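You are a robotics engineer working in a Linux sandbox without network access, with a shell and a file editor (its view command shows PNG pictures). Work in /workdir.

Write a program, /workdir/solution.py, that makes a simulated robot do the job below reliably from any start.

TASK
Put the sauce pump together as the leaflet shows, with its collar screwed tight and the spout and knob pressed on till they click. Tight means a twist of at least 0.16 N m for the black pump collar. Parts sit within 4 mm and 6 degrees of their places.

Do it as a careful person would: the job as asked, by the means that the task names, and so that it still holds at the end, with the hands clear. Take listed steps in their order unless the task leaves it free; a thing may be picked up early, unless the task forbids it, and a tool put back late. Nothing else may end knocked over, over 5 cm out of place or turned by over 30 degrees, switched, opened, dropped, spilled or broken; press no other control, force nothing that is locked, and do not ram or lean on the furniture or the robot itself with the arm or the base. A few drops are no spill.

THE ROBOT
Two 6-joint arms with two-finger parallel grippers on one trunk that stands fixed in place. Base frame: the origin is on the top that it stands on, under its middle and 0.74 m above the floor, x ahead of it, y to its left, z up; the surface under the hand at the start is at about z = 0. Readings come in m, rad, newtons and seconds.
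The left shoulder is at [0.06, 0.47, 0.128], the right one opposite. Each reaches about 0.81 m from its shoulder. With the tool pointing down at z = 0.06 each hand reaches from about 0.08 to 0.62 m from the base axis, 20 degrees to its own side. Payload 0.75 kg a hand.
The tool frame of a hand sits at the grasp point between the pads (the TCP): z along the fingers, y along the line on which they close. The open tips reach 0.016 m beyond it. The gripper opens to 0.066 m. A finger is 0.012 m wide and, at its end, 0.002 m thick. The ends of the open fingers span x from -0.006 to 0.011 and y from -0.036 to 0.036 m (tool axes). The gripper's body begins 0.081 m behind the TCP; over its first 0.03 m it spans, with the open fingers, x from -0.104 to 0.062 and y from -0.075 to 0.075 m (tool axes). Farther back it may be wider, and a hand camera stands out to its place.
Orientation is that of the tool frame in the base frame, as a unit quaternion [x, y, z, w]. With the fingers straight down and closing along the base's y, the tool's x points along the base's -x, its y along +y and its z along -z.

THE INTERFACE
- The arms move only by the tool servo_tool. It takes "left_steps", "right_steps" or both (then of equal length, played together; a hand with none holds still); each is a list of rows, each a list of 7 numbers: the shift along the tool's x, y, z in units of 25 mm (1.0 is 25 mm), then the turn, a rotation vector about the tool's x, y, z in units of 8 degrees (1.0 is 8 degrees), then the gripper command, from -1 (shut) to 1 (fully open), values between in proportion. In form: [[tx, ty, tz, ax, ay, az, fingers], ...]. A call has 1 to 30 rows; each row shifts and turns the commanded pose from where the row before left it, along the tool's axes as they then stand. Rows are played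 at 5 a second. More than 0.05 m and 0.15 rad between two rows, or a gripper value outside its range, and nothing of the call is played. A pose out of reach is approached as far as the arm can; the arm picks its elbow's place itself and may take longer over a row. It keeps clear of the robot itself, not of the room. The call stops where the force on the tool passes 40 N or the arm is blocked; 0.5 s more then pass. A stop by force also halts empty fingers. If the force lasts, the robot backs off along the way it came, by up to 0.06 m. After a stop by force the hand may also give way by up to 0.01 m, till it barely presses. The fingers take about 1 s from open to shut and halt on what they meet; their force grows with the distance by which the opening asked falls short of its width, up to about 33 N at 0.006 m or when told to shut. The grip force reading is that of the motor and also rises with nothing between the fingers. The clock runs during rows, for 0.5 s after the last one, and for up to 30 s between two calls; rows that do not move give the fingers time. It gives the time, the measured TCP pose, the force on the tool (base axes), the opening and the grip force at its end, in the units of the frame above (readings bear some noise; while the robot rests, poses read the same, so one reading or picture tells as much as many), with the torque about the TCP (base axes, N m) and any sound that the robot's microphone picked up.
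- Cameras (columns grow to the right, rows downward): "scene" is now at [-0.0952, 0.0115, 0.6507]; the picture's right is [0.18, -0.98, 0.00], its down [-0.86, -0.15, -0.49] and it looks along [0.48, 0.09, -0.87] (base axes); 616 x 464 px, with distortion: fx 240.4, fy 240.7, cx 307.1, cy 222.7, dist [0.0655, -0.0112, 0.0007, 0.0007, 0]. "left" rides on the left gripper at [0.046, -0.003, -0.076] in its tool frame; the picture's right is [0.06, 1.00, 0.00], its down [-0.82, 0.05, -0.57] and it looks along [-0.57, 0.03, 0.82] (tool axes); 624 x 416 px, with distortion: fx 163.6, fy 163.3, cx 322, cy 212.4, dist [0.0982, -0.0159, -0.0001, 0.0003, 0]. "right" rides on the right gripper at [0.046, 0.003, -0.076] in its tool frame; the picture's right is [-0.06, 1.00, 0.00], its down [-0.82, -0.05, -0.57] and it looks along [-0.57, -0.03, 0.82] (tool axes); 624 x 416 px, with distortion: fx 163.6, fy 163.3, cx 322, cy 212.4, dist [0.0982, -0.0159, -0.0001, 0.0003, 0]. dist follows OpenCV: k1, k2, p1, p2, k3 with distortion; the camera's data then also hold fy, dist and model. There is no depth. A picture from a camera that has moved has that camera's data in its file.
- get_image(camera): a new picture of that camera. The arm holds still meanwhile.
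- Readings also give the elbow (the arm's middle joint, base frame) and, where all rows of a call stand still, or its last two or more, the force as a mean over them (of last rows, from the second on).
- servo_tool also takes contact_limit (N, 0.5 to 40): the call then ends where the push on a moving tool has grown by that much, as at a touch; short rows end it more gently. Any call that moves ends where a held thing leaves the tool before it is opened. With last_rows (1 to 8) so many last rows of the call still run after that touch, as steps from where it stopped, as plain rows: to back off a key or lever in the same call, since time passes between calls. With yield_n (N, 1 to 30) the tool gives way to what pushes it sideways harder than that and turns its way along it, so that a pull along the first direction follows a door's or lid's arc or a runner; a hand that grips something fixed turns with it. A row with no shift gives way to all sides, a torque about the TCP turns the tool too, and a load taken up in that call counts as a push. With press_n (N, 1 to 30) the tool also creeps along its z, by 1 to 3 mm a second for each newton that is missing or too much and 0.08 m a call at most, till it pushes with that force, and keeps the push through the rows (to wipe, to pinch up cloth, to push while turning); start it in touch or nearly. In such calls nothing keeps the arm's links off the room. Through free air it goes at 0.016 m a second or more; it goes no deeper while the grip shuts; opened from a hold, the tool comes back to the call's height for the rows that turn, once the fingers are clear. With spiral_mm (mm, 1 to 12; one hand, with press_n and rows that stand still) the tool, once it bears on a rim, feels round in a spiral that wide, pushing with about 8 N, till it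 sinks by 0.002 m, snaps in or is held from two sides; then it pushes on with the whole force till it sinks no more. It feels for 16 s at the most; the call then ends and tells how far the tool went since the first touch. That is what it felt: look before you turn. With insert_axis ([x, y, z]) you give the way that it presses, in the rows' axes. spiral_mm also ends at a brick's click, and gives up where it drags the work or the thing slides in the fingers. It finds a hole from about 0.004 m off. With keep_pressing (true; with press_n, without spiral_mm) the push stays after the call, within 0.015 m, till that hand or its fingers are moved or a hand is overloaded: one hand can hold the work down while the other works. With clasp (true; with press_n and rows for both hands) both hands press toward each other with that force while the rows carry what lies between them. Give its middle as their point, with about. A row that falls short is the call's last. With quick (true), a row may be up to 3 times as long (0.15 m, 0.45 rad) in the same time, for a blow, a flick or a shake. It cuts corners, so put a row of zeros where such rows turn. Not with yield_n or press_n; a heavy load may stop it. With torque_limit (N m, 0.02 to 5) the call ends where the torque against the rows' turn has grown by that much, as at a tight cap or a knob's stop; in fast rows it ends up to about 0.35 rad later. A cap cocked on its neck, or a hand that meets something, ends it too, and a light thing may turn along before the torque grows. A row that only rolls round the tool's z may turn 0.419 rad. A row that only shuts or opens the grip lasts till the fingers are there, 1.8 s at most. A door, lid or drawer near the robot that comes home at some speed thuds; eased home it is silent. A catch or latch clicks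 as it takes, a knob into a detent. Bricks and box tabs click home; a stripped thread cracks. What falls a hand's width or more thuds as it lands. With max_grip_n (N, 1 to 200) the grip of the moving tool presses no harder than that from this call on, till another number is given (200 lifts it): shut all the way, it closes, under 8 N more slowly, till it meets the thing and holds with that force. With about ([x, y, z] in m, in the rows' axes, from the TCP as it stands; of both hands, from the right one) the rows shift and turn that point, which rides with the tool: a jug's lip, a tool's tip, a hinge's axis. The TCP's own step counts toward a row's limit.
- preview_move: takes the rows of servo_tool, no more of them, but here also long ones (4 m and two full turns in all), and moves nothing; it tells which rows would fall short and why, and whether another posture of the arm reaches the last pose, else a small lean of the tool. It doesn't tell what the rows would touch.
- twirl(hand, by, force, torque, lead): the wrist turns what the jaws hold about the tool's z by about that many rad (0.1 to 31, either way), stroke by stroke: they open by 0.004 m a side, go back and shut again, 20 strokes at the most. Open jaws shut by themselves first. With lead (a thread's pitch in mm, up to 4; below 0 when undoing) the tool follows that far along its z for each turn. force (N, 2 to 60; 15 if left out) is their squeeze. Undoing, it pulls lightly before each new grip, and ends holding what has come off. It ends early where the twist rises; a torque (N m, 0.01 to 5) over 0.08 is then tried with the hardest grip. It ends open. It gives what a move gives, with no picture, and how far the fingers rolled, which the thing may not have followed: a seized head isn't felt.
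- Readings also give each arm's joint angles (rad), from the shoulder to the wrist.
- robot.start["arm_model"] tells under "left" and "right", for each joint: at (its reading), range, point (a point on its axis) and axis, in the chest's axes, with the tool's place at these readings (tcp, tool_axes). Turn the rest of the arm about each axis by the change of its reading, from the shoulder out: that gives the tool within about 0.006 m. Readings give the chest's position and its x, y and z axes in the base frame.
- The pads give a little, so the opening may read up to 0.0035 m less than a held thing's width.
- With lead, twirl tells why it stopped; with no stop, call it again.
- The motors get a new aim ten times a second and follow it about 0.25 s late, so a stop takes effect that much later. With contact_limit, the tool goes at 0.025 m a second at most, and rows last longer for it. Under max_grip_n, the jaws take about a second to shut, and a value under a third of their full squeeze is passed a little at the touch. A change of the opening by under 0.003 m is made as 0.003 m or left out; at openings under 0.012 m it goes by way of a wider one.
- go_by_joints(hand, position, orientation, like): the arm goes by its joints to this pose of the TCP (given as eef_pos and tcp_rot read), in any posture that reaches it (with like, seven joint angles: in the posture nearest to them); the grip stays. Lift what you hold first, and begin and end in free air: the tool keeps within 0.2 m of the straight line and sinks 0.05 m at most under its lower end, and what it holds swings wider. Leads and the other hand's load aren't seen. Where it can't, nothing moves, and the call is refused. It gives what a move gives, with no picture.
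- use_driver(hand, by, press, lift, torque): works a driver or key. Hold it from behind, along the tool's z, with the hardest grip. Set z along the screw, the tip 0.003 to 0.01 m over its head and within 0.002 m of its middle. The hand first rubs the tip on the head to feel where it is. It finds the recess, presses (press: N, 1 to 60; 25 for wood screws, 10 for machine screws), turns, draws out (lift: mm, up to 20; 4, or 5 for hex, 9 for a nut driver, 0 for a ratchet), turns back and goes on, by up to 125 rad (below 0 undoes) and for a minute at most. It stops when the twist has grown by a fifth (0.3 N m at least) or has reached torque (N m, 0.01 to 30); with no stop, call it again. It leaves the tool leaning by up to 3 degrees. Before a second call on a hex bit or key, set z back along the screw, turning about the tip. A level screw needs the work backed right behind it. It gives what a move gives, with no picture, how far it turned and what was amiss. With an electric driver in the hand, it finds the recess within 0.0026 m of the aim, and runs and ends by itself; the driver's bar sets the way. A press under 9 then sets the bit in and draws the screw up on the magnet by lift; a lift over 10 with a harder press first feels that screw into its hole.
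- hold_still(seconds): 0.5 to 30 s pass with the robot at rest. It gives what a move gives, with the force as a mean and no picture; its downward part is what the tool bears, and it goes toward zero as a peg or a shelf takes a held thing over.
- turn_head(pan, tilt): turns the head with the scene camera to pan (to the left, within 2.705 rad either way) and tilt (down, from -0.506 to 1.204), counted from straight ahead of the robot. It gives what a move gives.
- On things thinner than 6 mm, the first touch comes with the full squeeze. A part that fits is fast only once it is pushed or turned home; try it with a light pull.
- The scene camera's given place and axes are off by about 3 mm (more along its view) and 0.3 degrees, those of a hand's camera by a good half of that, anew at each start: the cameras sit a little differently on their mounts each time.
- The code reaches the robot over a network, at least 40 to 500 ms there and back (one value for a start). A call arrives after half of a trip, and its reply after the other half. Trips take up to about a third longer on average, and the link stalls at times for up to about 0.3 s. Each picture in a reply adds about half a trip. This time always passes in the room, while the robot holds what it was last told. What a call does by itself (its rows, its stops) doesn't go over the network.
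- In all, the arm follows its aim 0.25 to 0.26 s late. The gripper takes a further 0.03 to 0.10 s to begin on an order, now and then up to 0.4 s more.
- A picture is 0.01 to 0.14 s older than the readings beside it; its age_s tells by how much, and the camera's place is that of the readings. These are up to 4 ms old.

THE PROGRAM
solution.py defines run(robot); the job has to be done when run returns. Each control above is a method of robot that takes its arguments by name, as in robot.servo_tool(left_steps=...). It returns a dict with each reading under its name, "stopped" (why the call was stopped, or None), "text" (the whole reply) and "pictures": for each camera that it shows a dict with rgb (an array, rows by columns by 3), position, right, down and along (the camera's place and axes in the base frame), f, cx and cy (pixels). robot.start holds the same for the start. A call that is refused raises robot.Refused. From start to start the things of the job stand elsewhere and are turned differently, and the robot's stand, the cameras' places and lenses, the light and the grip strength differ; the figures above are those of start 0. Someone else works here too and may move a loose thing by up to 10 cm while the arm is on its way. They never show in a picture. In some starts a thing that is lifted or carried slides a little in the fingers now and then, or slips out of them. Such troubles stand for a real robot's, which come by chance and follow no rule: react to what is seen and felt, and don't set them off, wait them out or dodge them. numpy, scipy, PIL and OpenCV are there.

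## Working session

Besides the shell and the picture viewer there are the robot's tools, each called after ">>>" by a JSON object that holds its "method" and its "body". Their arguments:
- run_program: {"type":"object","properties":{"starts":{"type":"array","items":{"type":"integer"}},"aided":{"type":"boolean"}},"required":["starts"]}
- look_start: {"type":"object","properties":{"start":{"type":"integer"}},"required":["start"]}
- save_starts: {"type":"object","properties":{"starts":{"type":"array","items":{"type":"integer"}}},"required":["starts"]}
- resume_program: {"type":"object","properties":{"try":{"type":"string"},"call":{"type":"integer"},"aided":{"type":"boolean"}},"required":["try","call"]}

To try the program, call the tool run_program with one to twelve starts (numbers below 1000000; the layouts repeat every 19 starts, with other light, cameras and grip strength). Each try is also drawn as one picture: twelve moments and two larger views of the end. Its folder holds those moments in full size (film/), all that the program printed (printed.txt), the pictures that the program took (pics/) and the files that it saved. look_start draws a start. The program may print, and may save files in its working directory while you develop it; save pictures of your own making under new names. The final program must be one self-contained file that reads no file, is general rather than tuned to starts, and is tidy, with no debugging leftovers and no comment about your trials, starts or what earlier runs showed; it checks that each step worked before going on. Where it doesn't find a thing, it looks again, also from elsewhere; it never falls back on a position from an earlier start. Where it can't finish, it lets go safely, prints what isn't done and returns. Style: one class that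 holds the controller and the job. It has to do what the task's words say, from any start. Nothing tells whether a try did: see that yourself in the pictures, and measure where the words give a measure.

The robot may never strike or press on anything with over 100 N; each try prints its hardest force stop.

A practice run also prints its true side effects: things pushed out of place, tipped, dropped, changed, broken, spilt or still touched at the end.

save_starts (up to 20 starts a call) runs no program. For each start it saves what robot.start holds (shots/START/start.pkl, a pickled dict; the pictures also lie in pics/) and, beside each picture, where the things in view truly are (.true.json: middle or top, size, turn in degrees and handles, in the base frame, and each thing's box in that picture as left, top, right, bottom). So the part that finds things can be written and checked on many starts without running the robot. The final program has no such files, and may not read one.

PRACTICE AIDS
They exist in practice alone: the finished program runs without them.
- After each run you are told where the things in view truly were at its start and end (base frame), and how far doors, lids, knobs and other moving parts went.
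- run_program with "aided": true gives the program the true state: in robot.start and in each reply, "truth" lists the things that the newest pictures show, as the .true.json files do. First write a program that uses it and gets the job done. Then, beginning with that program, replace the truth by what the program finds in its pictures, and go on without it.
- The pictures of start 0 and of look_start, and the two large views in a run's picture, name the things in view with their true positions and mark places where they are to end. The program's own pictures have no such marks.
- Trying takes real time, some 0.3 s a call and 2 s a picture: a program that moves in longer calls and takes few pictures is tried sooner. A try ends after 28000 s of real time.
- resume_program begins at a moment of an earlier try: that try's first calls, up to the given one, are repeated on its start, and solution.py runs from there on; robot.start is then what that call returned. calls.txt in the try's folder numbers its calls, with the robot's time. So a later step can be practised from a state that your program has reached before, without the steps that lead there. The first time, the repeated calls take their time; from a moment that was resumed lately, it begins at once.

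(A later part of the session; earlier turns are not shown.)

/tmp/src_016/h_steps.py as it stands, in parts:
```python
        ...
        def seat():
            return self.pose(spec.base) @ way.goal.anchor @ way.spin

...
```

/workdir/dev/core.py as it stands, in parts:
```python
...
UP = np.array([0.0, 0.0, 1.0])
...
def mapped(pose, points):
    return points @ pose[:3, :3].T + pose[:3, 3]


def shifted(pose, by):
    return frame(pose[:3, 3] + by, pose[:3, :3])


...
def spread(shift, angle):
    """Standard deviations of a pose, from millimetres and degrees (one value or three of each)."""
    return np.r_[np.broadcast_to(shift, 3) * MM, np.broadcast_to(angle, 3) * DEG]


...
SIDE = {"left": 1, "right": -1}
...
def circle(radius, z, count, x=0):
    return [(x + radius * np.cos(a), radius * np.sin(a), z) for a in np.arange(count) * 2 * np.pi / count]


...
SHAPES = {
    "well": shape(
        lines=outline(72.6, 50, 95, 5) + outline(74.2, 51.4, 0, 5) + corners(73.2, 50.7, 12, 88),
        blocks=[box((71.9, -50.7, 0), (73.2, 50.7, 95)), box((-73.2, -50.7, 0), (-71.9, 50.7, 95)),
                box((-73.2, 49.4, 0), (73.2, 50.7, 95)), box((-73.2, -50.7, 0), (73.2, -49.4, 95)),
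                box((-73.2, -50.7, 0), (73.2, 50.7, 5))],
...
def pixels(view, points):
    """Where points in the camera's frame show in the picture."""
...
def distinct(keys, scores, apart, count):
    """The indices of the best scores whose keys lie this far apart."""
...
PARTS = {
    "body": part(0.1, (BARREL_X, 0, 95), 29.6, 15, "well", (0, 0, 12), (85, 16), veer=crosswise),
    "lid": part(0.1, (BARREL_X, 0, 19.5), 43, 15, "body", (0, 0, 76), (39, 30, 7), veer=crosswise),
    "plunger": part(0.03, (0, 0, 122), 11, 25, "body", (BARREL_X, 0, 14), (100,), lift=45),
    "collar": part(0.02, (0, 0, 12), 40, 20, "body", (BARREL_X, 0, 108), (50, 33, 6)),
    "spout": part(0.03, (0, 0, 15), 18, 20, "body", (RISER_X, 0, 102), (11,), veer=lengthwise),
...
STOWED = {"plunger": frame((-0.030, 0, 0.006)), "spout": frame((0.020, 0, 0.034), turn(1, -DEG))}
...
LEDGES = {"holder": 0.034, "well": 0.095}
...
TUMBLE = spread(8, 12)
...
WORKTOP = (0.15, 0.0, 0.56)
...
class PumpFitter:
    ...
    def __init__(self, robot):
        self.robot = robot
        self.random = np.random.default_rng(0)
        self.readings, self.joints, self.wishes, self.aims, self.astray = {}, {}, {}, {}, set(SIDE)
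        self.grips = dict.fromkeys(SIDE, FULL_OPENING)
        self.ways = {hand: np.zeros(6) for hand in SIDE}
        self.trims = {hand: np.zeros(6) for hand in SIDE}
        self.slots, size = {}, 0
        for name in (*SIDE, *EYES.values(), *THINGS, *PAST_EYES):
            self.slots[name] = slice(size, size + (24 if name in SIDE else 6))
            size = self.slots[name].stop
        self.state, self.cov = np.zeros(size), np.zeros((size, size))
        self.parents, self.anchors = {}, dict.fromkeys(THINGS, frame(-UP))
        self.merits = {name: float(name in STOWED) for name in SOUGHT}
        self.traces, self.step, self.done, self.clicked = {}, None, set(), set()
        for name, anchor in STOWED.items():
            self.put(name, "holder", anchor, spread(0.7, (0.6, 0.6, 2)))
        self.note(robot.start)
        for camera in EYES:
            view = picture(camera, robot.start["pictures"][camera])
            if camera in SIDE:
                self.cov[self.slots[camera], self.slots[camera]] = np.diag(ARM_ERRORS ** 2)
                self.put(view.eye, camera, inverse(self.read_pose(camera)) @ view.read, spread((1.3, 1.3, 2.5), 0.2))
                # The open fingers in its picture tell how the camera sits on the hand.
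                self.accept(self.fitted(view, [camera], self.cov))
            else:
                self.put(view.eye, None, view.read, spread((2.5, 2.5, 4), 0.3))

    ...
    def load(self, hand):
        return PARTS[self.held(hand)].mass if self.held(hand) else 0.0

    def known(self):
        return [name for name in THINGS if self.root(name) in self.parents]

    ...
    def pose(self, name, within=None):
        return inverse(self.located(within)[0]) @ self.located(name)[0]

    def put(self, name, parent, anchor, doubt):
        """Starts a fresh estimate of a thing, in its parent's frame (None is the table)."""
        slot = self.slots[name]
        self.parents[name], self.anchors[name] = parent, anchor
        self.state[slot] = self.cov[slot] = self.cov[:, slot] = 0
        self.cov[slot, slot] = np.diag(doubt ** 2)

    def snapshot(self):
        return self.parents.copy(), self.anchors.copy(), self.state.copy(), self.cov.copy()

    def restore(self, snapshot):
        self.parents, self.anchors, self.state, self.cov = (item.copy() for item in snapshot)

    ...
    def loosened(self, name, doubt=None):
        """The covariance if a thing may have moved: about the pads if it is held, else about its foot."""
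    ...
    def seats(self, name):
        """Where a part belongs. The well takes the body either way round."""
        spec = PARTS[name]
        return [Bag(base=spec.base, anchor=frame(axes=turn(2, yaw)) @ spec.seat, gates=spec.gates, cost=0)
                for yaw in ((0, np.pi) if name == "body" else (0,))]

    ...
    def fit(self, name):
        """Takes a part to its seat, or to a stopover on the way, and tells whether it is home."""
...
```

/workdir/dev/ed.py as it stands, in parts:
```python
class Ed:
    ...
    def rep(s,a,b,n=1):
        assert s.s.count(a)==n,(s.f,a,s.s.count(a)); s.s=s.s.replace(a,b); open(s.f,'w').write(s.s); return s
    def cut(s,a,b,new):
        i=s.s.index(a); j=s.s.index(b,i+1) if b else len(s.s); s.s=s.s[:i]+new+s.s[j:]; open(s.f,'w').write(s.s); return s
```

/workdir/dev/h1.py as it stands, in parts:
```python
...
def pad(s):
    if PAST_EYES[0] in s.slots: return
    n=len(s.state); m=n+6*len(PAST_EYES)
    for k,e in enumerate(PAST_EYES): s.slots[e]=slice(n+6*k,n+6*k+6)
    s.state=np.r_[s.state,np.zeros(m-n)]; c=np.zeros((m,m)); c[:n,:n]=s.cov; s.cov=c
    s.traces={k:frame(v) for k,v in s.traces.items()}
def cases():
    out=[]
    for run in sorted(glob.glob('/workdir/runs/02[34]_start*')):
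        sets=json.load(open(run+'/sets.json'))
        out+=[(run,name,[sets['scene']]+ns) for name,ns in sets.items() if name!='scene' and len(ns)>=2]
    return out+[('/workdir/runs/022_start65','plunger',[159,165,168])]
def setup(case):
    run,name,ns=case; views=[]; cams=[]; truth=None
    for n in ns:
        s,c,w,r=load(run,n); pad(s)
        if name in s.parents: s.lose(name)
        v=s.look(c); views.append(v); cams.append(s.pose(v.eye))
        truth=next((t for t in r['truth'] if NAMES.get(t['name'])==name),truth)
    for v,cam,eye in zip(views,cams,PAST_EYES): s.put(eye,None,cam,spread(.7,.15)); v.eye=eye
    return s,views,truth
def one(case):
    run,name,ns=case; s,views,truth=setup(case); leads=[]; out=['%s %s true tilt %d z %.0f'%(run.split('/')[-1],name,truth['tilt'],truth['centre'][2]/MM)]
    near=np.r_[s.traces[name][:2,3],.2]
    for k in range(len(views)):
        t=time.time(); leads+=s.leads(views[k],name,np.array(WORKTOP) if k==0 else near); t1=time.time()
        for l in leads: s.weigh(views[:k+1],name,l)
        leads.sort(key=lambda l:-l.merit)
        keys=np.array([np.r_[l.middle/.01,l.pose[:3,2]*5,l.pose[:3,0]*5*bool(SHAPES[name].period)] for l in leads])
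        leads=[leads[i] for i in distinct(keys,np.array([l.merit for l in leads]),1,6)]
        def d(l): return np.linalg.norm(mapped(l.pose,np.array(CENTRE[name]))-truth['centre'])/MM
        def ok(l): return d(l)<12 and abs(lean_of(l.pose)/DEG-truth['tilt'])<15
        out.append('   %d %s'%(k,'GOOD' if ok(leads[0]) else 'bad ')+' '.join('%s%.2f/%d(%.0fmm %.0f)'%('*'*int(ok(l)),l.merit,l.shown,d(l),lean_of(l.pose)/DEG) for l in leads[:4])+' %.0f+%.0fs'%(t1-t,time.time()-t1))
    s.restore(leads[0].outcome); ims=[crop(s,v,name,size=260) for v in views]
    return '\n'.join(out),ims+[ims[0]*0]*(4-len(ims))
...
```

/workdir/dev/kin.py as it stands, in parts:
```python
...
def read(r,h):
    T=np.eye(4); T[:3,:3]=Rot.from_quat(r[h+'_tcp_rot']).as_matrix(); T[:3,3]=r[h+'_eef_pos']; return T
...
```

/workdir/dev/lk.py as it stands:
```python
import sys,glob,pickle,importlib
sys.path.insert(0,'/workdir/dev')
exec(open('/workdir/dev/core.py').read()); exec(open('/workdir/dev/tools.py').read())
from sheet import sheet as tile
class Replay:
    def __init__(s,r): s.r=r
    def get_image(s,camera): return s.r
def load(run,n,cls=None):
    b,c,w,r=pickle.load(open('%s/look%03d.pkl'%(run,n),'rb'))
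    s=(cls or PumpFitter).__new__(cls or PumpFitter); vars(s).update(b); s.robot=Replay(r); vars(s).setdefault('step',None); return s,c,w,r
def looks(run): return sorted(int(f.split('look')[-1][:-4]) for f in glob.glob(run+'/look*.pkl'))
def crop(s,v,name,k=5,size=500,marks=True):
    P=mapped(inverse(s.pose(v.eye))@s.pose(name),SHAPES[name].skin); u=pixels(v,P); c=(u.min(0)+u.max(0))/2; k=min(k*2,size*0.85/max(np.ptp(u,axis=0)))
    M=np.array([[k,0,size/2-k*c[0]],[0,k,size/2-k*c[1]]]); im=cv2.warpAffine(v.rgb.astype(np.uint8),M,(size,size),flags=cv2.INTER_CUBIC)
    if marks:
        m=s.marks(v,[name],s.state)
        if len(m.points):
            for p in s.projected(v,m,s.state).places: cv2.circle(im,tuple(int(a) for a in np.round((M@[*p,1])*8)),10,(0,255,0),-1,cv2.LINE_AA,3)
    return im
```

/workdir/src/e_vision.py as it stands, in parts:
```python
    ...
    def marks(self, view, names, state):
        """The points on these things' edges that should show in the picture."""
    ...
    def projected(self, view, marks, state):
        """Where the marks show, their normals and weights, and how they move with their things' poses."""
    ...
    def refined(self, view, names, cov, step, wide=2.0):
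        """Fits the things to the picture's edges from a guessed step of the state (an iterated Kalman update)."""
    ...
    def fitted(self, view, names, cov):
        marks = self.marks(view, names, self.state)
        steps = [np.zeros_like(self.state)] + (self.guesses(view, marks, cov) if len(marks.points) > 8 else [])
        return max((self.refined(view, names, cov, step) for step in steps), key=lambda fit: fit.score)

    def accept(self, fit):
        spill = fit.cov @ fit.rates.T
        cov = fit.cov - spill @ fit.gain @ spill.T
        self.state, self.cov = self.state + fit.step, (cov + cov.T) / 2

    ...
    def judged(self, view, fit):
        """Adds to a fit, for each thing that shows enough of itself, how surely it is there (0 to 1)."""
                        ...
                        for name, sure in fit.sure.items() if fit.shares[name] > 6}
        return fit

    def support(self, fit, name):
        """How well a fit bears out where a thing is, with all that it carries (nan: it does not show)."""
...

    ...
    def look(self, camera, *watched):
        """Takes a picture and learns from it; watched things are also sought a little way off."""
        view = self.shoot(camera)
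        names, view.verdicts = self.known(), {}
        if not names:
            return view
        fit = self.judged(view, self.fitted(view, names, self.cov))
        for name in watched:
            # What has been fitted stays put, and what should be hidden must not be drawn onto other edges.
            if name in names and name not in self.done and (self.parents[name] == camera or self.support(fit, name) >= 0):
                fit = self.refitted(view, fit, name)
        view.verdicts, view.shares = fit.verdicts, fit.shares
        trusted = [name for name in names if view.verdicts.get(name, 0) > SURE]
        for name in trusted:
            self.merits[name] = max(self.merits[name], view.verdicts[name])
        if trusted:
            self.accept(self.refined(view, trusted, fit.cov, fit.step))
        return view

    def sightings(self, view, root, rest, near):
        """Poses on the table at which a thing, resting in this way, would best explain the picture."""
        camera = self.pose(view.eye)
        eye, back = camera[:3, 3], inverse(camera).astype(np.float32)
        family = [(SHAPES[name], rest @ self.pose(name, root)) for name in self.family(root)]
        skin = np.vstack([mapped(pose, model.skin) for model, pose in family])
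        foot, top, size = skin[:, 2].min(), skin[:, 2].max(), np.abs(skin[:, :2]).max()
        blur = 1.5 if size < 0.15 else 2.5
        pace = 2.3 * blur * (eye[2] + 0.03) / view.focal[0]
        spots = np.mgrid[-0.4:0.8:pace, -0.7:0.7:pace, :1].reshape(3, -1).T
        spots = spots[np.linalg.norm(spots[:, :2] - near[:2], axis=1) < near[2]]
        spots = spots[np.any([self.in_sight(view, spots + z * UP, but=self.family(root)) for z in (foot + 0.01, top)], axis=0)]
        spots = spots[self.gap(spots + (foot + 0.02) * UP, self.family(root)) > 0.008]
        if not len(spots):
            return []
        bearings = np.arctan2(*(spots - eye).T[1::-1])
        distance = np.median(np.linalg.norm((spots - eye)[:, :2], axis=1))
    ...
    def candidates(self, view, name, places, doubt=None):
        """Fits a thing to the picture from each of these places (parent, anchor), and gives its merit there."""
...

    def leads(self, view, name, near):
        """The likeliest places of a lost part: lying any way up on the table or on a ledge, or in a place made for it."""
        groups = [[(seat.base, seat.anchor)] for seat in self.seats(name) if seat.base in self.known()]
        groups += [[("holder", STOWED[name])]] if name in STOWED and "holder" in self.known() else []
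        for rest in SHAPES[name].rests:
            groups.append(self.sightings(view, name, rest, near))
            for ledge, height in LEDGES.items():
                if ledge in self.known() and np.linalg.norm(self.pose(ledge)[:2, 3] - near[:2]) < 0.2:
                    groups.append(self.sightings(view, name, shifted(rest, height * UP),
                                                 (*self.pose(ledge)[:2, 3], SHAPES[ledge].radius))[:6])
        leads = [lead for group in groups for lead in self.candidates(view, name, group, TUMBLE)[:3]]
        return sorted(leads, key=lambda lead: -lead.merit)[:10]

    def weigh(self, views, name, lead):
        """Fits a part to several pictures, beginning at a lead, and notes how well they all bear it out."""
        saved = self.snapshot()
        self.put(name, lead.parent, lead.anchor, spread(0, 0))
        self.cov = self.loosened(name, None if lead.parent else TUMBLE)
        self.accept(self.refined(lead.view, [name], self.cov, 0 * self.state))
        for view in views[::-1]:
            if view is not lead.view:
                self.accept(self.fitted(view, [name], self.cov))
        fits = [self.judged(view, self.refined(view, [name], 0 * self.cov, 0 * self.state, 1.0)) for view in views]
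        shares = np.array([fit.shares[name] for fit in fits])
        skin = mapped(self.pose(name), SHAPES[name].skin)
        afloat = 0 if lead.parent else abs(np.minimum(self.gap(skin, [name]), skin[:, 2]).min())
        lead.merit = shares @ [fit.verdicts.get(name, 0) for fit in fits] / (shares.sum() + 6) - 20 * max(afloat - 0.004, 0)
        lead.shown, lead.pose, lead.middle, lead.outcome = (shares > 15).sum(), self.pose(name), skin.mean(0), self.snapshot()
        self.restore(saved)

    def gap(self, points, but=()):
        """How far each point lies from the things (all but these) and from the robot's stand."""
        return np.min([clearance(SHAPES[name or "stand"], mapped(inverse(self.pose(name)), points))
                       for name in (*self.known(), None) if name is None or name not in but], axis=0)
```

View /workdir/dev/v.png

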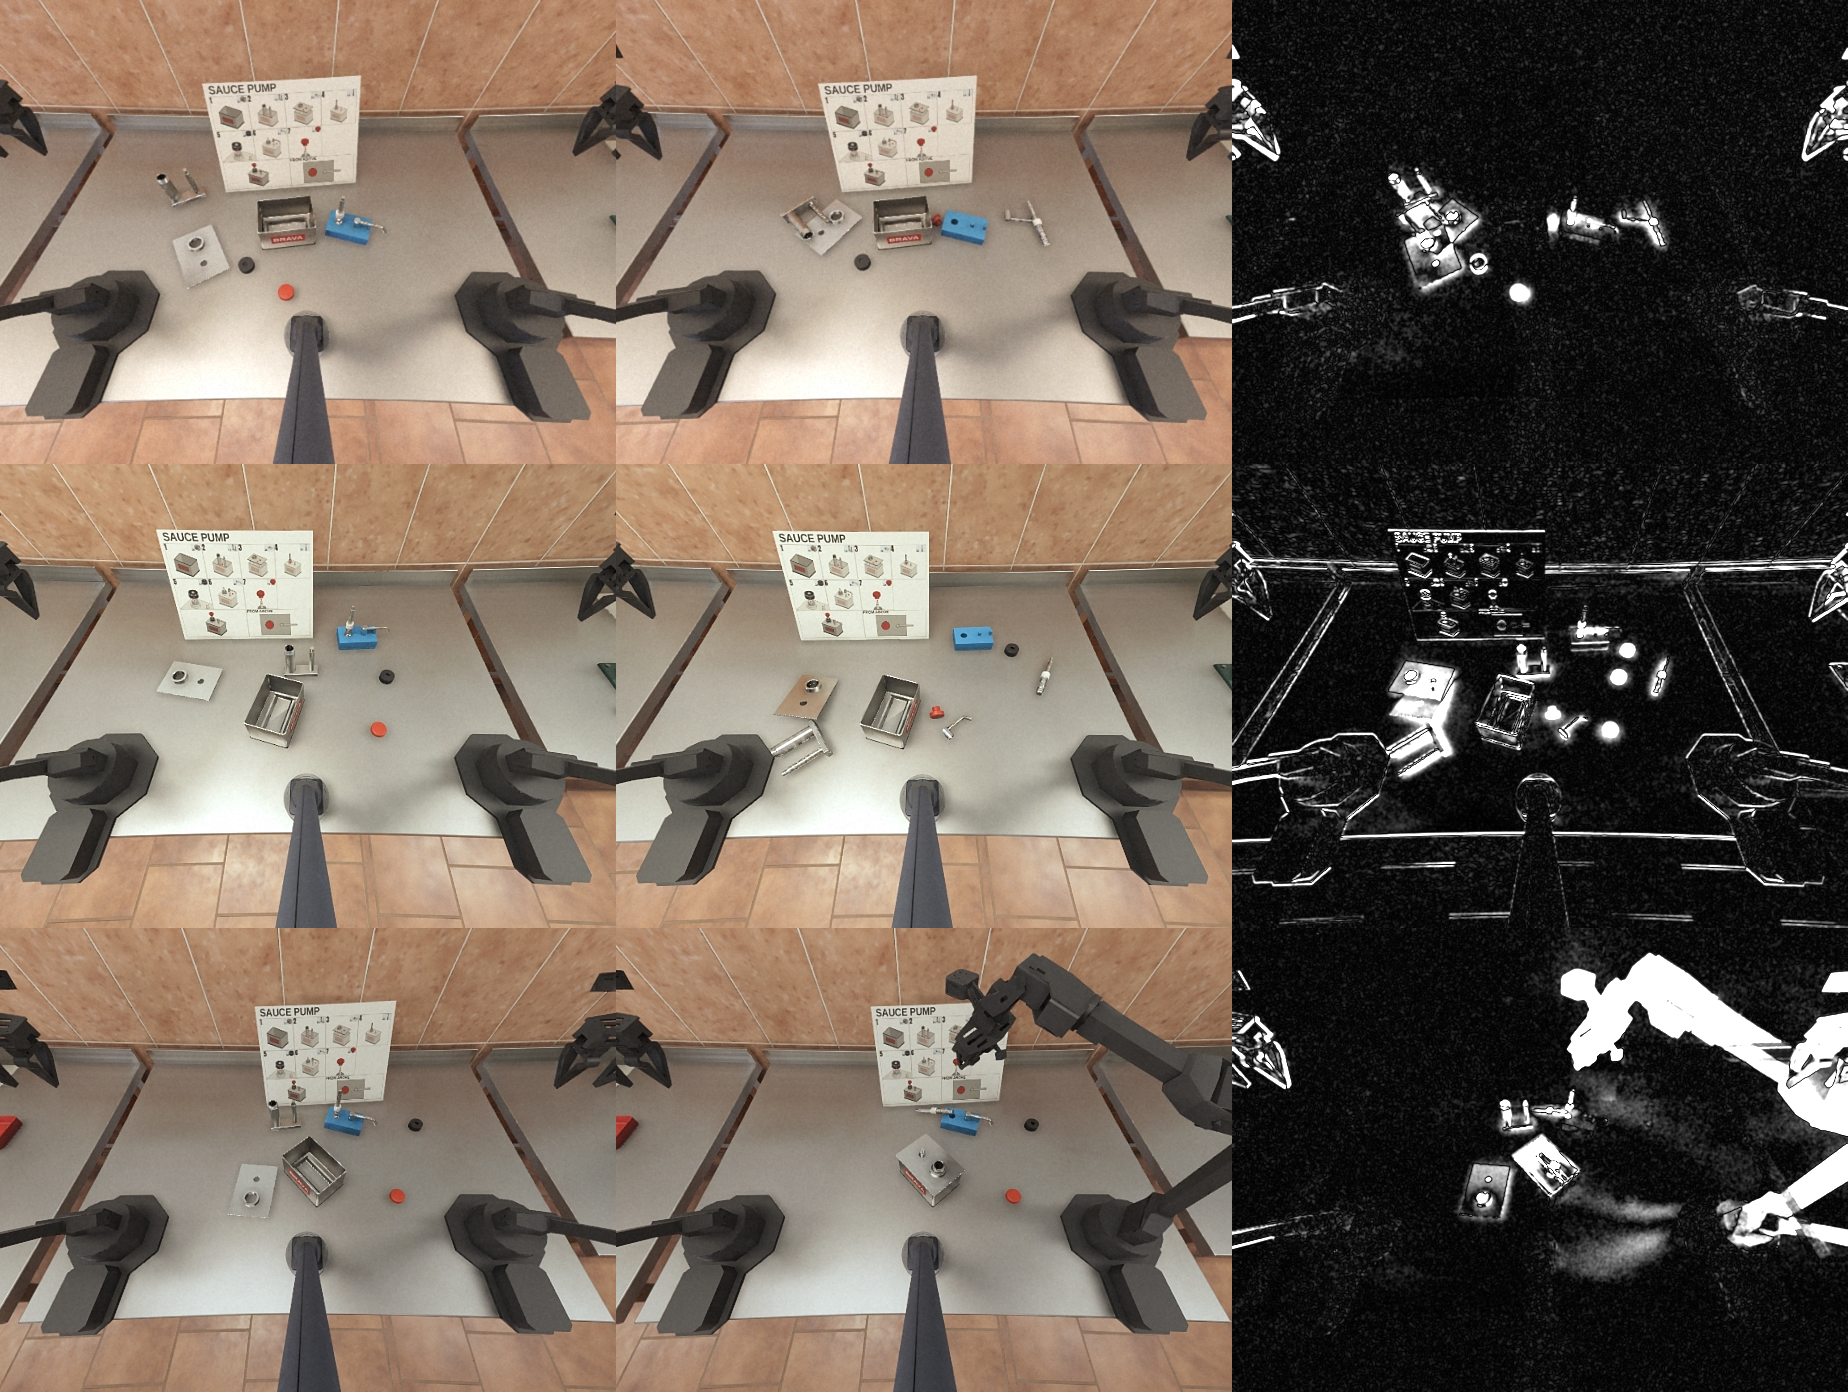

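```bash
cd /workdir && cat > /tmp/e3.py <<'EOF'
exec(open('dev/ed.py').read())
e=Ed('src/e_vision.py')
e.rep('''            self.accept(self.refined(view, trusted, fit.cov, fit.step))
        return view
''','''            self.accept(self.refined(view, trusted, fit.cov, fit.step))
        if camera not in SIDE:
            self.album.append(Bag(read=view.read, tones=view.tones, poses={name: self.pose(name, view.eye) for name in trusted}))
        return view

    def news(self, view, name):
        """Smooths away all that the head's picture shares with earlier ones that showed this thing in its place."""
        change = np.full(view.mask.shape, 99, np.float32)
        for old in self.album:
            if name in old.poses and np.allclose(old.read, view.read, atol=3e-4):
                difference = cv2.GaussianBlur(np.abs(cv2.GaussianBlur(view.tones - old.tones, (0, 0), 0.8)).mean(2), (0, 0), 1.5)
                skin = np.vstack([mapped(old.poses[kin], SHAPES[kin].skin) for kin in self.family(name) if kin in old.poses])
                cv2.fillPoly(difference, [cv2.convexHull(pixels(view, skin).round().astype(np.int32))], 99)
                change = np.minimum(change, difference)
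        new = cv2.GaussianBlur(cv2.dilate((change > 5).astype(np.float32), np.ones((9, 9))), (0, 0), 2)[..., None]
        view.tones = new * view.tones + (1 - new) * cv2.GaussianBlur(view.tones, (0, 0), 6)
        view.maps.clear()
        return view
''')
e.cut("    def leads(","    def gap(",'''    def leads(self, view, name, near):
        """The likeliest places of a lost thing: lying any way up on the table or on a ledge, or in a place made for it."""
        homes = [(seat.base, seat.anchor) for seat in self.seats(name)] if name in PARTS else []
        homes += [("holder", STOWED[name])] if name in STOWED else []
        groups = [[(base, anchor)] for base, anchor in homes if base in self.known()]
        for rest in SHAPES[name].rests:
            groups.append(self.sightings(view, name, rest, near))
            for ledge, height in LEDGES.items():
                if name in PARTS and ledge in self.known() and np.linalg.norm(self.pose(ledge)[:2, 3] - near[:2]) < near[2]:
                    groups.append(self.sightings(view, name, shifted(rest, height * UP),
                                                 (*self.pose(ledge)[:2, 3], SHAPES[ledge].radius))[:6])
        leads = [lead for group in groups for lead in self.candidates(view, name, group, TUMBLE)[:3]]
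        return sorted(leads, key=lambda lead: -lead.merit)[:10]

    def weigh(self, views, name, lead):
        """Fits a thing to several pictures, beginning at a lead, and notes how well they all bear it out."""
        saved, family = self.snapshot(), self.family(name)
        self.put(name, lead.parent, lead.anchor, spread(0, 0))
        self.cov = self.loosened(name, None if lead.parent or name not in PARTS else TUMBLE)
        self.accept(self.refined(lead.view, family, self.cov, 0 * self.state))
        for view in views[::-1]:
            if view is not lead.view:
                self.accept(self.fitted(view, family, self.cov))
        fits = [self.judged(view, self.refined(view, family, 0 * self.cov, 0 * self.state, 1.0)) for view in views]
        shares = np.minimum([sum(fit.shares.values()) for fit in fits], 30)
        lead.pose, lead.outcome, lead.shown = self.pose(name), self.snapshot(), (shares > 12).sum()
        skin = mapped(lead.pose, SHAPES[name].skin)
        afloat = 0 if lead.parent else abs(np.minimum(self.gap(skin, family), skin[:, 2]).min())
        lead.middle = skin.mean(0)
        lead.merit = (shares @ np.nan_to_num([self.support(fit, name) for fit in fits]) / (shares.sum() + 4)
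                      - 20 * max(afloat - 0.004, 0))
        self.restore(saved)

    def ranked(self, views, name, leads):
        """The leads that all these pictures bear out best, without doubles."""
        for lead in leads:
            self.weigh(views, name, lead)
        keys = np.array([np.r_[lead.middle / 0.01, 5 * lead.pose[:3, 2], lead.pose[:3, 0] * SHAPES[name].period] for lead in leads])
        return [leads[index] for index in distinct(keys, np.array([lead.merit for lead in leads]), 1, 6)]

''')
Ed('src/d_filter.py').rep("self.traces, self.step, self.done, self.clicked = {}, None, set(), set()","self.album, self.traces, self.step, self.done, self.clicked = [], {}, None, set(), set()")
h=Ed('dev/h1.py')
h.rep("    for n in ns:\n","""    album=[]
    for n in looks(run):
        if n<ns[0] and load(run,n)[1]=='scene':
            s,c,w,r=load(run,n); pad(s)
            if name in s.parents: s.look(c,*w); album+=s.album
    for n in ns:
""")
h.rep("v=s.look(c); views","s.album=album; v=s.look(c); v=s.news(v,name) if c=='scene' else v; views")
h.rep("    s.traces={k","    s.album=[]; s.traces={k")
h.cut("        for l in leads: s.weigh","        def d(l)","        leads=s.ranked(views[:k+1],name,leads)\n")
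EOF
python3 /tmp/e3.py; cat src/*.py > dev/core.py && time timeout 570 python3 dev/h1.py
```

```text
023_start1 body true tilt 92 z 17
   0 GOOD*0.70/1(10mm 91) *0.58/1(7mm 95) 0.48/1(678mm 3) 0.33/1(465mm 64) 11+0s
   1 GOOD*0.80/2(5mm 93) *0.58/2(9mm 95) 0.48/1(678mm 3) 0.45/2(14mm 91) 7+1s
   2 GOOD*0.80/3(5mm 93) *0.57/3(9mm 95) *0.56/3(12mm 93) *0.55/3(11mm 95) 6+1s
   3 GOOD*0.82/4(3mm 92) *0.60/4(9mm 94) *0.59/4(12mm 94) 0.50/4(61mm 6) 7+2s
023_start2 body true tilt 92 z 17
   0 bad 0.73/1(12mm 91) 0.64/1(530mm 91) 0.63/1(13mm 92) 0.63/1(528mm 93) 11+0s
   1 GOOD*0.75/2(8mm 93) *0.74/2(6mm 92) *0.73/2(9mm 94) *0.66/2(10mm 92) 6+1s
   2 GOOD*0.77/3(5mm 92) *0.73/3(8mm 92) *0.69/3(10mm 93) 0.69/2(528mm 95) 8+1s
   3 GOOD*0.75/4(5mm 93) *0.70/4(8mm 91) 0.69/2(528mm 95) *0.60/4(6mm 93) 7+2s
023_start3 body true tilt 83 z 24
   0 bad 0.70/1(13mm 85) 0.66/1(109mm 9) 0.65/1(448mm 88) 0.64/1(447mm 92) 9+0s
   1 GOOD*0.75/2(7mm 82) 0.75/2(13mm 82) 0.74/2(2mm 100) 0.65/1(448mm 88) 8+1s
   2 GOOD*0.76/3(11mm 82) *0.75/3(6mm 81) 0.74/3(3mm 100) 0.70/3(10mm 98) 7+1s
   3 GOOD*0.80/4(5mm 82) *0.75/4(11mm 83) 0.74/4(3mm 98) 0.74/4(13mm 92) 8+2s
024_start10 body true tilt 92 z 17
   0 GOOD*0.77/1(5mm 92) 0.55/1(15mm 92) 0.53/1(351mm 120) 0.53/1(110mm 1) 11+0s
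   1 GOOD*0.77/2(2mm 90) *0.65/2(9mm 90) *0.63/2(6mm 90) 0.60/2(12mm 91) 7+1s
   2 GOOD*0.84/3(1mm 92) *0.66/3(6mm 90) 0.57/3(53mm 1) *0.54/3(6mm 94) 6+1s
   3 GOOD*0.84/4(2mm 91) *0.75/4(4mm 92) *0.66/4(6mm 90) 0.64/4(39mm 2) 7+2s
024_start13 body true tilt 92 z 17
   0 bad 0.77/1(19mm 86) 0.74/1(14mm 101) *0.69/1(8mm 77) 0.67/1(34mm 87) 9+0s
   1 GOOD*0.81/2(3mm 89) *0.59/2(9mm 90) *0.56/2(9mm 100) *0.51/2(9mm 86) 7+1s
   2 GOOD*0.83/3(2mm 89) *0.75/3(10mm 93) 0.64/3(21mm 86) *0.62/3(7mm 102) 5+2s
   3 GOOD*0.84/4(2mm 90) *0.75/4(11mm 92) *0.61/4(7mm 100) *0.60/4(9mm 91) 9+2s
024_start5 body true tilt 9 z 65
   0 bad 0.63/1(16mm 9) 0.55/1(345mm 95) 0.49/1(410mm 91) 0.46/1(559mm 99) 13+0s
   1 GOOD*0.78/2(6mm 9) 0.72/2(14mm 1) 0.62/2(51mm 3) 0.62/2(49mm 2) 6+1s
   2 GOOD*0.82/3(6mm 8) 0.70/3(13mm 1) 0.66/3(50mm 2) 0.60/3(14mm 8) 7+1s
   3 GOOD*0.81/4(5mm 9) 0.69/4(14mm 0) *0.69/4(12mm 6) 0.63/4(16mm 5) 6+2s
023_start1 collar true tilt 0 z 10
   0 bad 0.76/1(5mm 155) *0.75/1(2mm 1) 0.73/1(10mm 102) 0.73/1(13mm 34) 3+0s
   1 GOOD*0.81/2(4mm 1) 0.72/2(2mm 176) 0.69/2(2mm 159) 0.68/2(3mm 36) 2+1s
   2 GOOD*0.83/3(2mm 1) *0.73/3(1mm 13) 0.71/3(1mm 178) 0.70/3(5mm 149) 2+2s
   3 GOOD*0.84/4(2mm 0) 0.70/4(2mm 178) 0.67/4(5mm 149) 0.66/4(2mm 162) 2+3s
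023_start3 collar true tilt 0 z 10
   0 bad 0.74/1(12mm 156) *0.73/1(6mm 4) 0.65/1(4mm 123) 0.60/1(4mm 68) 3+0s
   1 GOOD*0.83/2(3mm 1) 0.69/2(7mm 168) 0.69/2(4mm 159) 0.69/2(8mm 131) 2+1s
   2 GOOD*0.84/3(3mm 0) 0.76/3(3mm 22) 0.71/3(3mm 163) 0.71/3(5mm 168) 2+2s
   3 GOOD*0.86/4(3mm 0) 0.74/4(4mm 26) 0.73/4(6mm 161) 0.72/4(5mm 157) 2+3s
024_start10 collar true tilt 0 z 10
   0 bad 0.52/1(11mm 23) 0.51/1(12mm 153) 0.47/1(19mm 144) 0.07/1(230mm 50) 3+0s
   1 GOOD*0.71/2(2mm 0) 0.65/2(2mm 178) 0.63/2(4mm 152) 0.57/2(4mm 140) 2+1s
   2 GOOD*0.77/3(2mm 0) 0.67/3(2mm 179) 0.66/3(5mm 164) 0.63/3(1mm 156) 2+2s
   3 GOOD*0.79/4(2mm 1) 0.71/4(2mm 179) 0.68/4(5mm 163) 0.67/4(3mm 157) 2+2s
024_start13 collar true tilt 0 z 10
   0 bad 0.77/1(9mm 141) 0.76/1(3mm 175) *0.74/1(4mm 2) 0.74/1(10mm 40) 3+0s
   1 GOOD*0.84/2(2mm 0) 0.79/2(1mm 177) 0.77/2(5mm 29) 0.74/2(9mm 94) 2+1s
   2 GOOD*0.80/3(2mm 0) 0.79/3(2mm 172) 0.75/3(6mm 149) 0.72/3(3mm 31) 2+2s
   3 GOOD*0.82/4(2mm 1) 0.78/4(2mm 173) 0.72/4(4mm 148) 0.71/4(6mm 157) 2+3s
024_start5 collar true tilt 180 z 10
   0 bad 0.77/1(15mm 158) *0.77/1(5mm 179) 0.77/1(3mm 1) 0.75/1(9mm 61) 3+0s
   1 GOOD*0.83/2(5mm 179) 0.80/2(3mm 1) 0.68/2(4mm 158) 0.66/2(16mm 85) 2+1s
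   2 GOOD*0.85/3(2mm 179) 0.83/3(2mm 2) 0.70/3(16mm 86) 0.68/3(22mm 166) 2+2s
   3 GOOD*0.86/4(3mm 179) 0.84/4(2mm 1) *0.78/4(3mm 166) 0.78/4(6mm 161) 2+3s
023_start1 knob true tilt 59 z 16
   0 GOOD*0.72/1(2mm 60) 0.69/1(5mm 23) 0.60/1(15mm 50) 0.60/1(6mm 138) 4+0s
   1 GOOD*0.80/2(1mm 61) 0.71/2(7mm 23) 0.70/2(8mm 27) 0.69/2(8mm 160) 2+1s
   2 GOOD*0.81/3(3mm 58) 0.65/3(8mm 159) 0.65/3(8mm 26) 0.62/3(6mm 170) 3+2s
   3 GOOD*0.83/4(2mm 58) 0.62/4(14mm 119) 0.61/4(3mm 162) 0.60/4(9mm 27) 3+3s
023_start2 knob true tilt 0 z 14
   0 bad 0.70/1(9mm 15) 0.57/1(15mm 155) 0.54/1(23mm 163) 0.52/1(19mm 151) 5+0s
   1 GOOD*0.82/2(4mm 4) 0.79/2(3mm 26) 0.77/2(3mm 36) 0.68/2(9mm 158) 3+1s
   2 GOOD*0.83/3(3mm 2) 0.81/3(1mm 23) 0.81/3(3mm 28) 0.79/3(3mm 35) 2+2s
   3 GOOD*0.84/4(2mm 2) 0.78/4(3mm 23) 0.76/4(2mm 28) 0.67/4(10mm 149) 3+3s
023_start3 knob true tilt 61 z 16
   0 bad 0.67/1(7mm 93) 0.66/1(35mm 84) 0.66/1(22mm 78) 0.66/1(111mm 69) 4+0s
   1 bad 0.72/1(31mm 83) 0.67/1(7mm 93) 0.66/1(22mm 78) 0.66/1(111mm 69) 4+1s
   2 GOOD*0.67/2(9mm 65) 0.66/2(16mm 91) *0.65/2(9mm 60) 0.64/2(12mm 93) 3+2s
   3 GOOD*0.73/3(3mm 63) 0.71/3(7mm 90) 0.69/3(5mm 42) 0.69/3(4mm 163) 3+2s
024_start13 knob true tilt 98 z 20
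   0 GOOD*0.74/1(2mm 99) *0.67/1(6mm 88) 0.63/1(14mm 170) 0.59/1(14mm 64) 5+0s
   1 GOOD*0.80/2(2mm 96) *0.70/2(6mm 90) 0.64/2(13mm 63) 0.64/2(13mm 167) 2+1s
   2 GOOD*0.84/3(2mm 97) 0.75/3(7mm 40) 0.74/3(3mm 162) *0.73/3(6mm 85) 2+2s
   3 GOOD*0.85/4(2mm 98) 0.74/4(7mm 6) *0.72/4(5mm 92) 0.71/4(8mm 42) 2+3s
024_start5 knob true tilt 59 z 16
   0 GOOD*0.66/1(10mm 45) 0.63/1(3mm 163) 0.63/1(9mm 85) *0.57/1(9mm 62) 6+0s
   1 bad 0.71/2(7mm 39) 0.70/2(6mm 18) 0.69/2(7mm 12) 0.69/2(7mm 29) 3+1s
   2 GOOD*0.79/3(3mm 58) 0.69/3(5mm 12) 0.64/3(1mm 163) 0.64/3(9mm 39) 3+2s
   3 GOOD*0.81/4(3mm 61) *0.74/4(4mm 53) 0.68/4(4mm 152) 0.67/4(3mm 168) 3+3s
023_start1 lid true tilt 0 z 12
   0 GOOD*0.65/1(1mm 0) 0.48/1(227mm 24) 0.37/1(448mm 11) *0.37/1(7mm 2) 3+0s
   1 GOOD*0.71/2(4mm 6) *0.69/2(1mm 0) *0.46/2(4mm 2) 0.44/1(227mm 24) 2+1s
   2 GOOD*0.70/3(1mm 1) *0.69/3(4mm 5) *0.46/3(2mm 1) 0.44/1(227mm 24) 2+1s
   3 GOOD*0.71/4(4mm 6) *0.71/4(1mm 0) 0.46/4(173mm 4) 0.45/4(190mm 2) 3+1s
023_start2 lid true tilt 0 z 12
   0 GOOD*0.72/1(2mm 2) 0.45/1(383mm 12) 0.39/1(394mm 6) 0.38/1(240mm 22) 3+0s
   1 GOOD*0.73/2(7mm 5) *0.64/2(1mm 0) 0.51/2(386mm 12) 0.48/2(393mm 5) 3+1s
   2 GOOD*0.72/3(6mm 5) 0.51/2(386mm 12) 0.48/2(393mm 5) 0.42/2(240mm 22) 2+1s
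   3 GOOD*0.71/4(7mm 5) *0.67/4(1mm 0) 0.51/2(386mm 12) 0.48/2(393mm 5) 2+1s
023_start3 lid true tilt 0 z 12
   0 GOOD*0.64/1(2mm 1) 0.47/1(348mm 21) *0.43/1(7mm 1) 0.38/1(225mm 10) 3+0s
   1 GOOD*0.72/2(2mm 1) *0.52/2(3mm 1) 0.49/2(195mm 30) 0.47/1(348mm 21) 2+1s
   2 GOOD*0.75/3(3mm 1) 0.63/3(58mm 5) *0.53/3(5mm 2) 0.53/3(59mm 1) 2+1s
   3 GOOD*0.75/4(3mm 1) 0.65/4(58mm 5) 0.55/4(60mm 1) 0.54/4(35mm 11) 2+1s
024_start10 lid true tilt 0 z 12
   0 GOOD*0.69/1(2mm 0) 0.46/1(374mm 3) 0.43/1(395mm 15) 0.40/1(379mm 10) 3+0s
   1 GOOD*0.71/2(2mm 0) 0.47/2(394mm 16) 0.46/1(374mm 3) 0.44/2(216mm 7) 2+1s
   2 GOOD*0.77/3(7mm 5) 0.61/3(62mm 4) 0.47/2(394mm 16) 0.47/1(374mm 3) 2+1s
   3 GOOD*0.75/4(1mm 0) *0.73/4(8mm 5) 0.61/4(62mm 3) 0.52/3(221mm 11) 2+1s
024_start13 lid true tilt 15 z 30
   0 GOOD*0.78/1(11mm 14) 0.36/1(230mm 27) 0.29/1(222mm 18) 0.27/1(530mm 6) 3+0s
   1 GOOD*0.78/2(2mm 15) 0.36/2(228mm 27) 0.29/1(222mm 18) 0.27/1(530mm 6) 2+0s
   2 GOOD*0.77/3(2mm 15) 0.55/3(59mm 13) 0.47/2(245mm 30) 0.44/2(222mm 20) 2+1s
   3 GOOD*0.78/4(2mm 15) 0.57/4(61mm 14) 0.57/4(59mm 13) 0.54/4(28mm 7) 3+1s
024_start5 lid true tilt 0 z 12
   0 GOOD*0.77/1(6mm 1) 0.55/1(37mm 4) 0.44/1(465mm 4) 0.39/1(519mm 15) 5+0s
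   1 GOOD*0.70/2(4mm 0) 0.45/2(36mm 1) 0.44/1(465mm 4) 0.39/1(519mm 15) 2+0s
   2 GOOD*0.71/3(3mm 1) 0.62/3(14mm 5) 0.47/3(37mm 2) 0.44/1(465mm 4) 2+1s
   3 GOOD*0.72/4(4mm 0) 0.63/4(14mm 5) 0.58/4(35mm 4) 0.48/3(168mm 11) 3+2s
023_start1 plunger true tilt 88 z 11
   0 bad 0.69/1(563mm 76) 0.68/1(198mm 17) 0.66/1(184mm 10) 0.58/1(532mm 96) 5+0s
   1 GOOD*0.71/2(2mm 88) 0.68/1(198mm 17) 0.68/2(564mm 75) 0.66/1(184mm 10) 3+1s
   2 GOOD*0.75/3(1mm 88) 0.68/2(564mm 75) 0.56/2(196mm 16) 0.55/3(116mm 116) 3+1s
   3 GOOD*0.74/4(1mm 88) 0.68/2(564mm 75) 0.56/3(155mm 13) 0.55/3(105mm 117) 4+2s
023_start2 plunger true tilt 88 z 11
   0 bad 0.71/1(465mm 84) 0.50/0(383mm 2) 0.49/0(418mm 1) 0.45/0(448mm 5) 5+0s
   1 GOOD*0.77/2(1mm 88) 0.74/2(463mm 79) 0.68/2(15mm 75) 0.56/2(18mm 84) 3+1s
   2 GOOD*0.76/2(1mm 88) 0.74/2(463mm 79) 0.61/3(16mm 75) 0.60/3(19mm 84) 2+1s
   3 GOOD*0.78/3(1mm 88) 0.71/2(461mm 81) *0.70/4(6mm 101) 0.61/4(19mm 85) 4+2s
023_start3 plunger true tilt 86 z 14
   0 bad 0.51/1(353mm 7) 0.44/1(311mm 98) 0.44/0(330mm 88) 0.42/0(323mm 88) 5+0s
   1 bad 0.58/2(309mm 21) 0.56/1(322mm 81) 0.54/2(266mm 21) 0.54/1(330mm 85) 4+1s
   2 bad 0.56/3(310mm 19) 0.54/1(350mm 6) 0.54/3(274mm 19) 0.50/1(331mm 79) 3+2s
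   3 GOOD*0.67/3(4mm 91) 0.57/3(310mm 18) 0.53/4(54mm 80) 0.53/3(273mm 20) 4+2s
024_start10 plunger true tilt 88 z 11
   0 bad 0.66/1(354mm 2) 0.57/1(651mm 79) 0.54/1(169mm 89) 0.53/1(324mm 84) 6+0s
   1 GOOD*0.71/2(5mm 86) 0.66/1(354mm 2) 0.66/2(331mm 90) 0.58/2(76mm 77) 3+1s
   2 GOOD*0.81/3(5mm 97) *0.73/3(4mm 86) 0.66/1(354mm 2) 0.65/3(325mm 87) 5+1s
   3 GOOD*0.80/4(5mm 96) *0.70/4(2mm 87) 0.66/2(356mm 2) 0.64/3(327mm 89) 3+2s
024_start13 plunger true tilt 88 z 11
   0 bad 0.70/1(632mm 85) 0.56/1(785mm 84) 0.49/1(465mm 127) 0.49/1(218mm 84) 5+0s
   1 bad 0.70/1(632mm 85) 0.56/1(785mm 84) 0.54/2(284mm 8) 0.49/1(465mm 127) 3+1s
   2 GOOD*0.81/3(2mm 89) 0.70/1(632mm 85) 0.69/3(17mm 88) 0.56/1(785mm 84) 3+1s
   3 GOOD*0.82/4(1mm 87) *0.75/4(6mm 94) 0.70/1(632mm 85) 0.69/4(18mm 90) 3+2s
024_start5 plunger true tilt 0 z 72
   0 bad 0.61/1(132mm 85) 0.59/1(515mm 83) 0.56/1(379mm 90) 0.36/1(256mm 5) 6+0s
   1 GOOD*0.80/2(3mm 0) 0.59/1(515mm 83) 0.58/2(137mm 85) 0.56/1(379mm 90) 4+1s
   2 GOOD*0.80/2(3mm 0) 0.56/1(515mm 83) 0.56/1(379mm 90) 0.55/3(137mm 91) 4+1s
   3 GOOD*0.82/3(2mm 0) 0.56/1(379mm 90) 0.54/2(512mm 84) 0.50/3(161mm 89) 5+2s
022_start65 plunger true tilt 111 z 30
   0 bad 0.76/1(294mm 85) 0.72/1(321mm 84) 0.64/0(290mm 101) 0.61/1(82mm 1) 4+0s
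   1 bad 0.76/1(294mm 85) *0.73/2(3mm 109) 0.72/1(321mm 84) 0.64/0(290mm 101) 2+1s
   2 bad 0.76/1(294mm 85) *0.75/3(4mm 114) 0.72/1(321mm 84) 0.64/0(290mm 101) 3+1s
023_start1 spout true tilt 90 z 7
   0 GOOD*0.75/1(3mm 101) 0.72/1(719mm 22) 0.72/1(713mm 97) 0.72/1(714mm 171) 13+0s
   1 GOOD*0.80/2(2mm 79) *0.79/2(1mm 92) 0.72/1(719mm 22) 0.72/1(713mm 97) 10+1s
   2 GOOD*0.79/3(1mm 84) *0.77/3(1mm 103) 0.72/1(719mm 22) 0.72/1(713mm 97) 7+1s
   3 GOOD*0.78/4(2mm 91) 0.72/1(719mm 22) 0.72/1(713mm 97) 0.72/1(714mm 171) 9+1s
023_start2 spout true tilt 90 z 7
   0 bad 0.62/1(280mm 88) 0.61/1(219mm 127) 0.58/1(238mm 83) 0.58/1(239mm 158) 12+0s
   1 GOOD*0.81/2(1mm 91) 0.62/1(280mm 88) 0.61/2(5mm 169) 0.54/1(483mm 25) 9+1s
   2 GOOD*0.81/3(1mm 91) 0.61/3(5mm 170) 0.60/3(170mm 7) 0.59/3(167mm 7) 9+1s
   3 GOOD*0.76/4(4mm 89) *0.74/4(5mm 79) 0.60/3(170mm 7) 0.60/4(5mm 167) 10+2s
023_start3 spout true tilt 93 z 8
   0 bad 0.71/1(277mm 162) 0.68/1(259mm 94) 0.66/1(208mm 32) 0.65/1(221mm 59) 10+0s
   1 bad 0.71/1(277mm 162) 0.69/2(42mm 11) 0.68/1(259mm 94) 0.65/2(51mm 6) 8+1s
   2 bad 0.67/2(42mm 11) 0.67/3(3mm 158) 0.65/2(51mm 6) 0.61/1(151mm 156) 9+1s
   3 bad 0.68/3(41mm 11) 0.65/3(51mm 5) 0.62/4(4mm 157) 0.59/2(150mm 157) 9+2s
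024_start10 spout true tilt 89 z 23
   0 bad 0.73/1(73mm 167) 0.70/1(53mm 158) 0.67/1(55mm 167) 0.66/1(53mm 4) 13+0s
   1 GOOD*0.78/2(12mm 92) 0.74/2(53mm 161) 0.71/2(69mm 168) 0.70/2(73mm 170) 8+1s
   2 GOOD*0.83/3(2mm 89) *0.76/3(6mm 75) 0.74/3(73mm 168) 0.74/3(58mm 101) 7+2s
   3 GOOD*0.84/4(2mm 89) *0.82/4(6mm 80) 0.76/4(74mm 82) 0.75/4(62mm 147) 6+2s
024_start13 spout true tilt 90 z 7
   0 bad 0.76/1(424mm 95) 0.76/1(413mm 170) 0.75/1(426mm 86) 0.74/1(429mm 27) 11+0s
   1 bad 0.76/1(424mm 95) 0.76/1(413mm 170) 0.75/1(426mm 86) 0.74/1(429mm 27) 8+1s
   2 GOOD*0.84/2(1mm 90) 0.76/1(424mm 95) 0.76/1(413mm 170) 0.75/1(426mm 86) 9+1s
   3 GOOD*0.86/3(1mm 91) 0.76/1(424mm 95) 0.76/1(413mm 170) 0.75/1(426mm 86) 8+1s
024_start5 spout true tilt 90 z 7
   0 bad 0.72/1(110mm 152) 0.71/1(114mm 13) 0.66/1(96mm 56) 0.65/1(96mm 156) 17+0s
   1 GOOD*0.74/2(6mm 94) 0.72/1(110mm 152) 0.71/1(114mm 13) 0.66/1(96mm 56) 5+1s
   2 GOOD*0.79/3(5mm 92) 0.72/1(110mm 152) 0.71/1(114mm 13) 0.62/1(122mm 154) 5+1s
   3 GOOD*0.79/4(5mm 91) 0.62/2(109mm 156) 0.59/2(98mm 151) 0.55/4(160mm 155) 5+2s
real	7m19.350s
user	14m16.887s
sys	0m1.387s
```

```bash
cd /workdir && cat > dev/h3.py <<'EOF'
exec(open('/workdir/dev/h1.py').read().split("if __name__")[0])
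def two(case):
    run,name,ns=case; s,views,truth=setup((run,name,ns[:1])); v=views[0]
    leads=s.ranked(views,name,s.leads(v,name,np.array(WORKTOP)))
    im=np.clip((v.tones/16)**2-6,0,255).astype(np.uint8).copy()
    for k,l in enumerate(leads[:4]):
        s.restore(l.outcome); m=s.marks(v,[name],s.state)
        for p in s.projected(v,m,s.state).places: cv2.circle(im,tuple(int(a) for a in np.round(p*8)),4,[(0,255,0),(255,255,0),(255,0,255),(0,255,255)][k],-1,cv2.LINE_AA,3)
    return im
from multiprocessing import Pool
C=[c for c in cases() if (c[0].split('/')[-1],c[1]) in [('023_start1','plunger'),('023_start3','plunger'),('024_start13','plunger'),('022_start65','plunger'),('023_start1','spout'),('024_start13','spout')]]
with Pool(2) as p: tile(p.map(two,C),3,'/workdir/dev/v.png')
print([(c[0][-11:],c[1]) for c in C])
EOF
python3 dev/h3.py
```

```text
[('/023_start1', 'plunger'), ('/023_start1', 'spout'), ('/023_start3', 'plunger'), ('024_start13', 'plunger'), ('024_start13', 'spout'), ('022_start65', 'plunger')]
```

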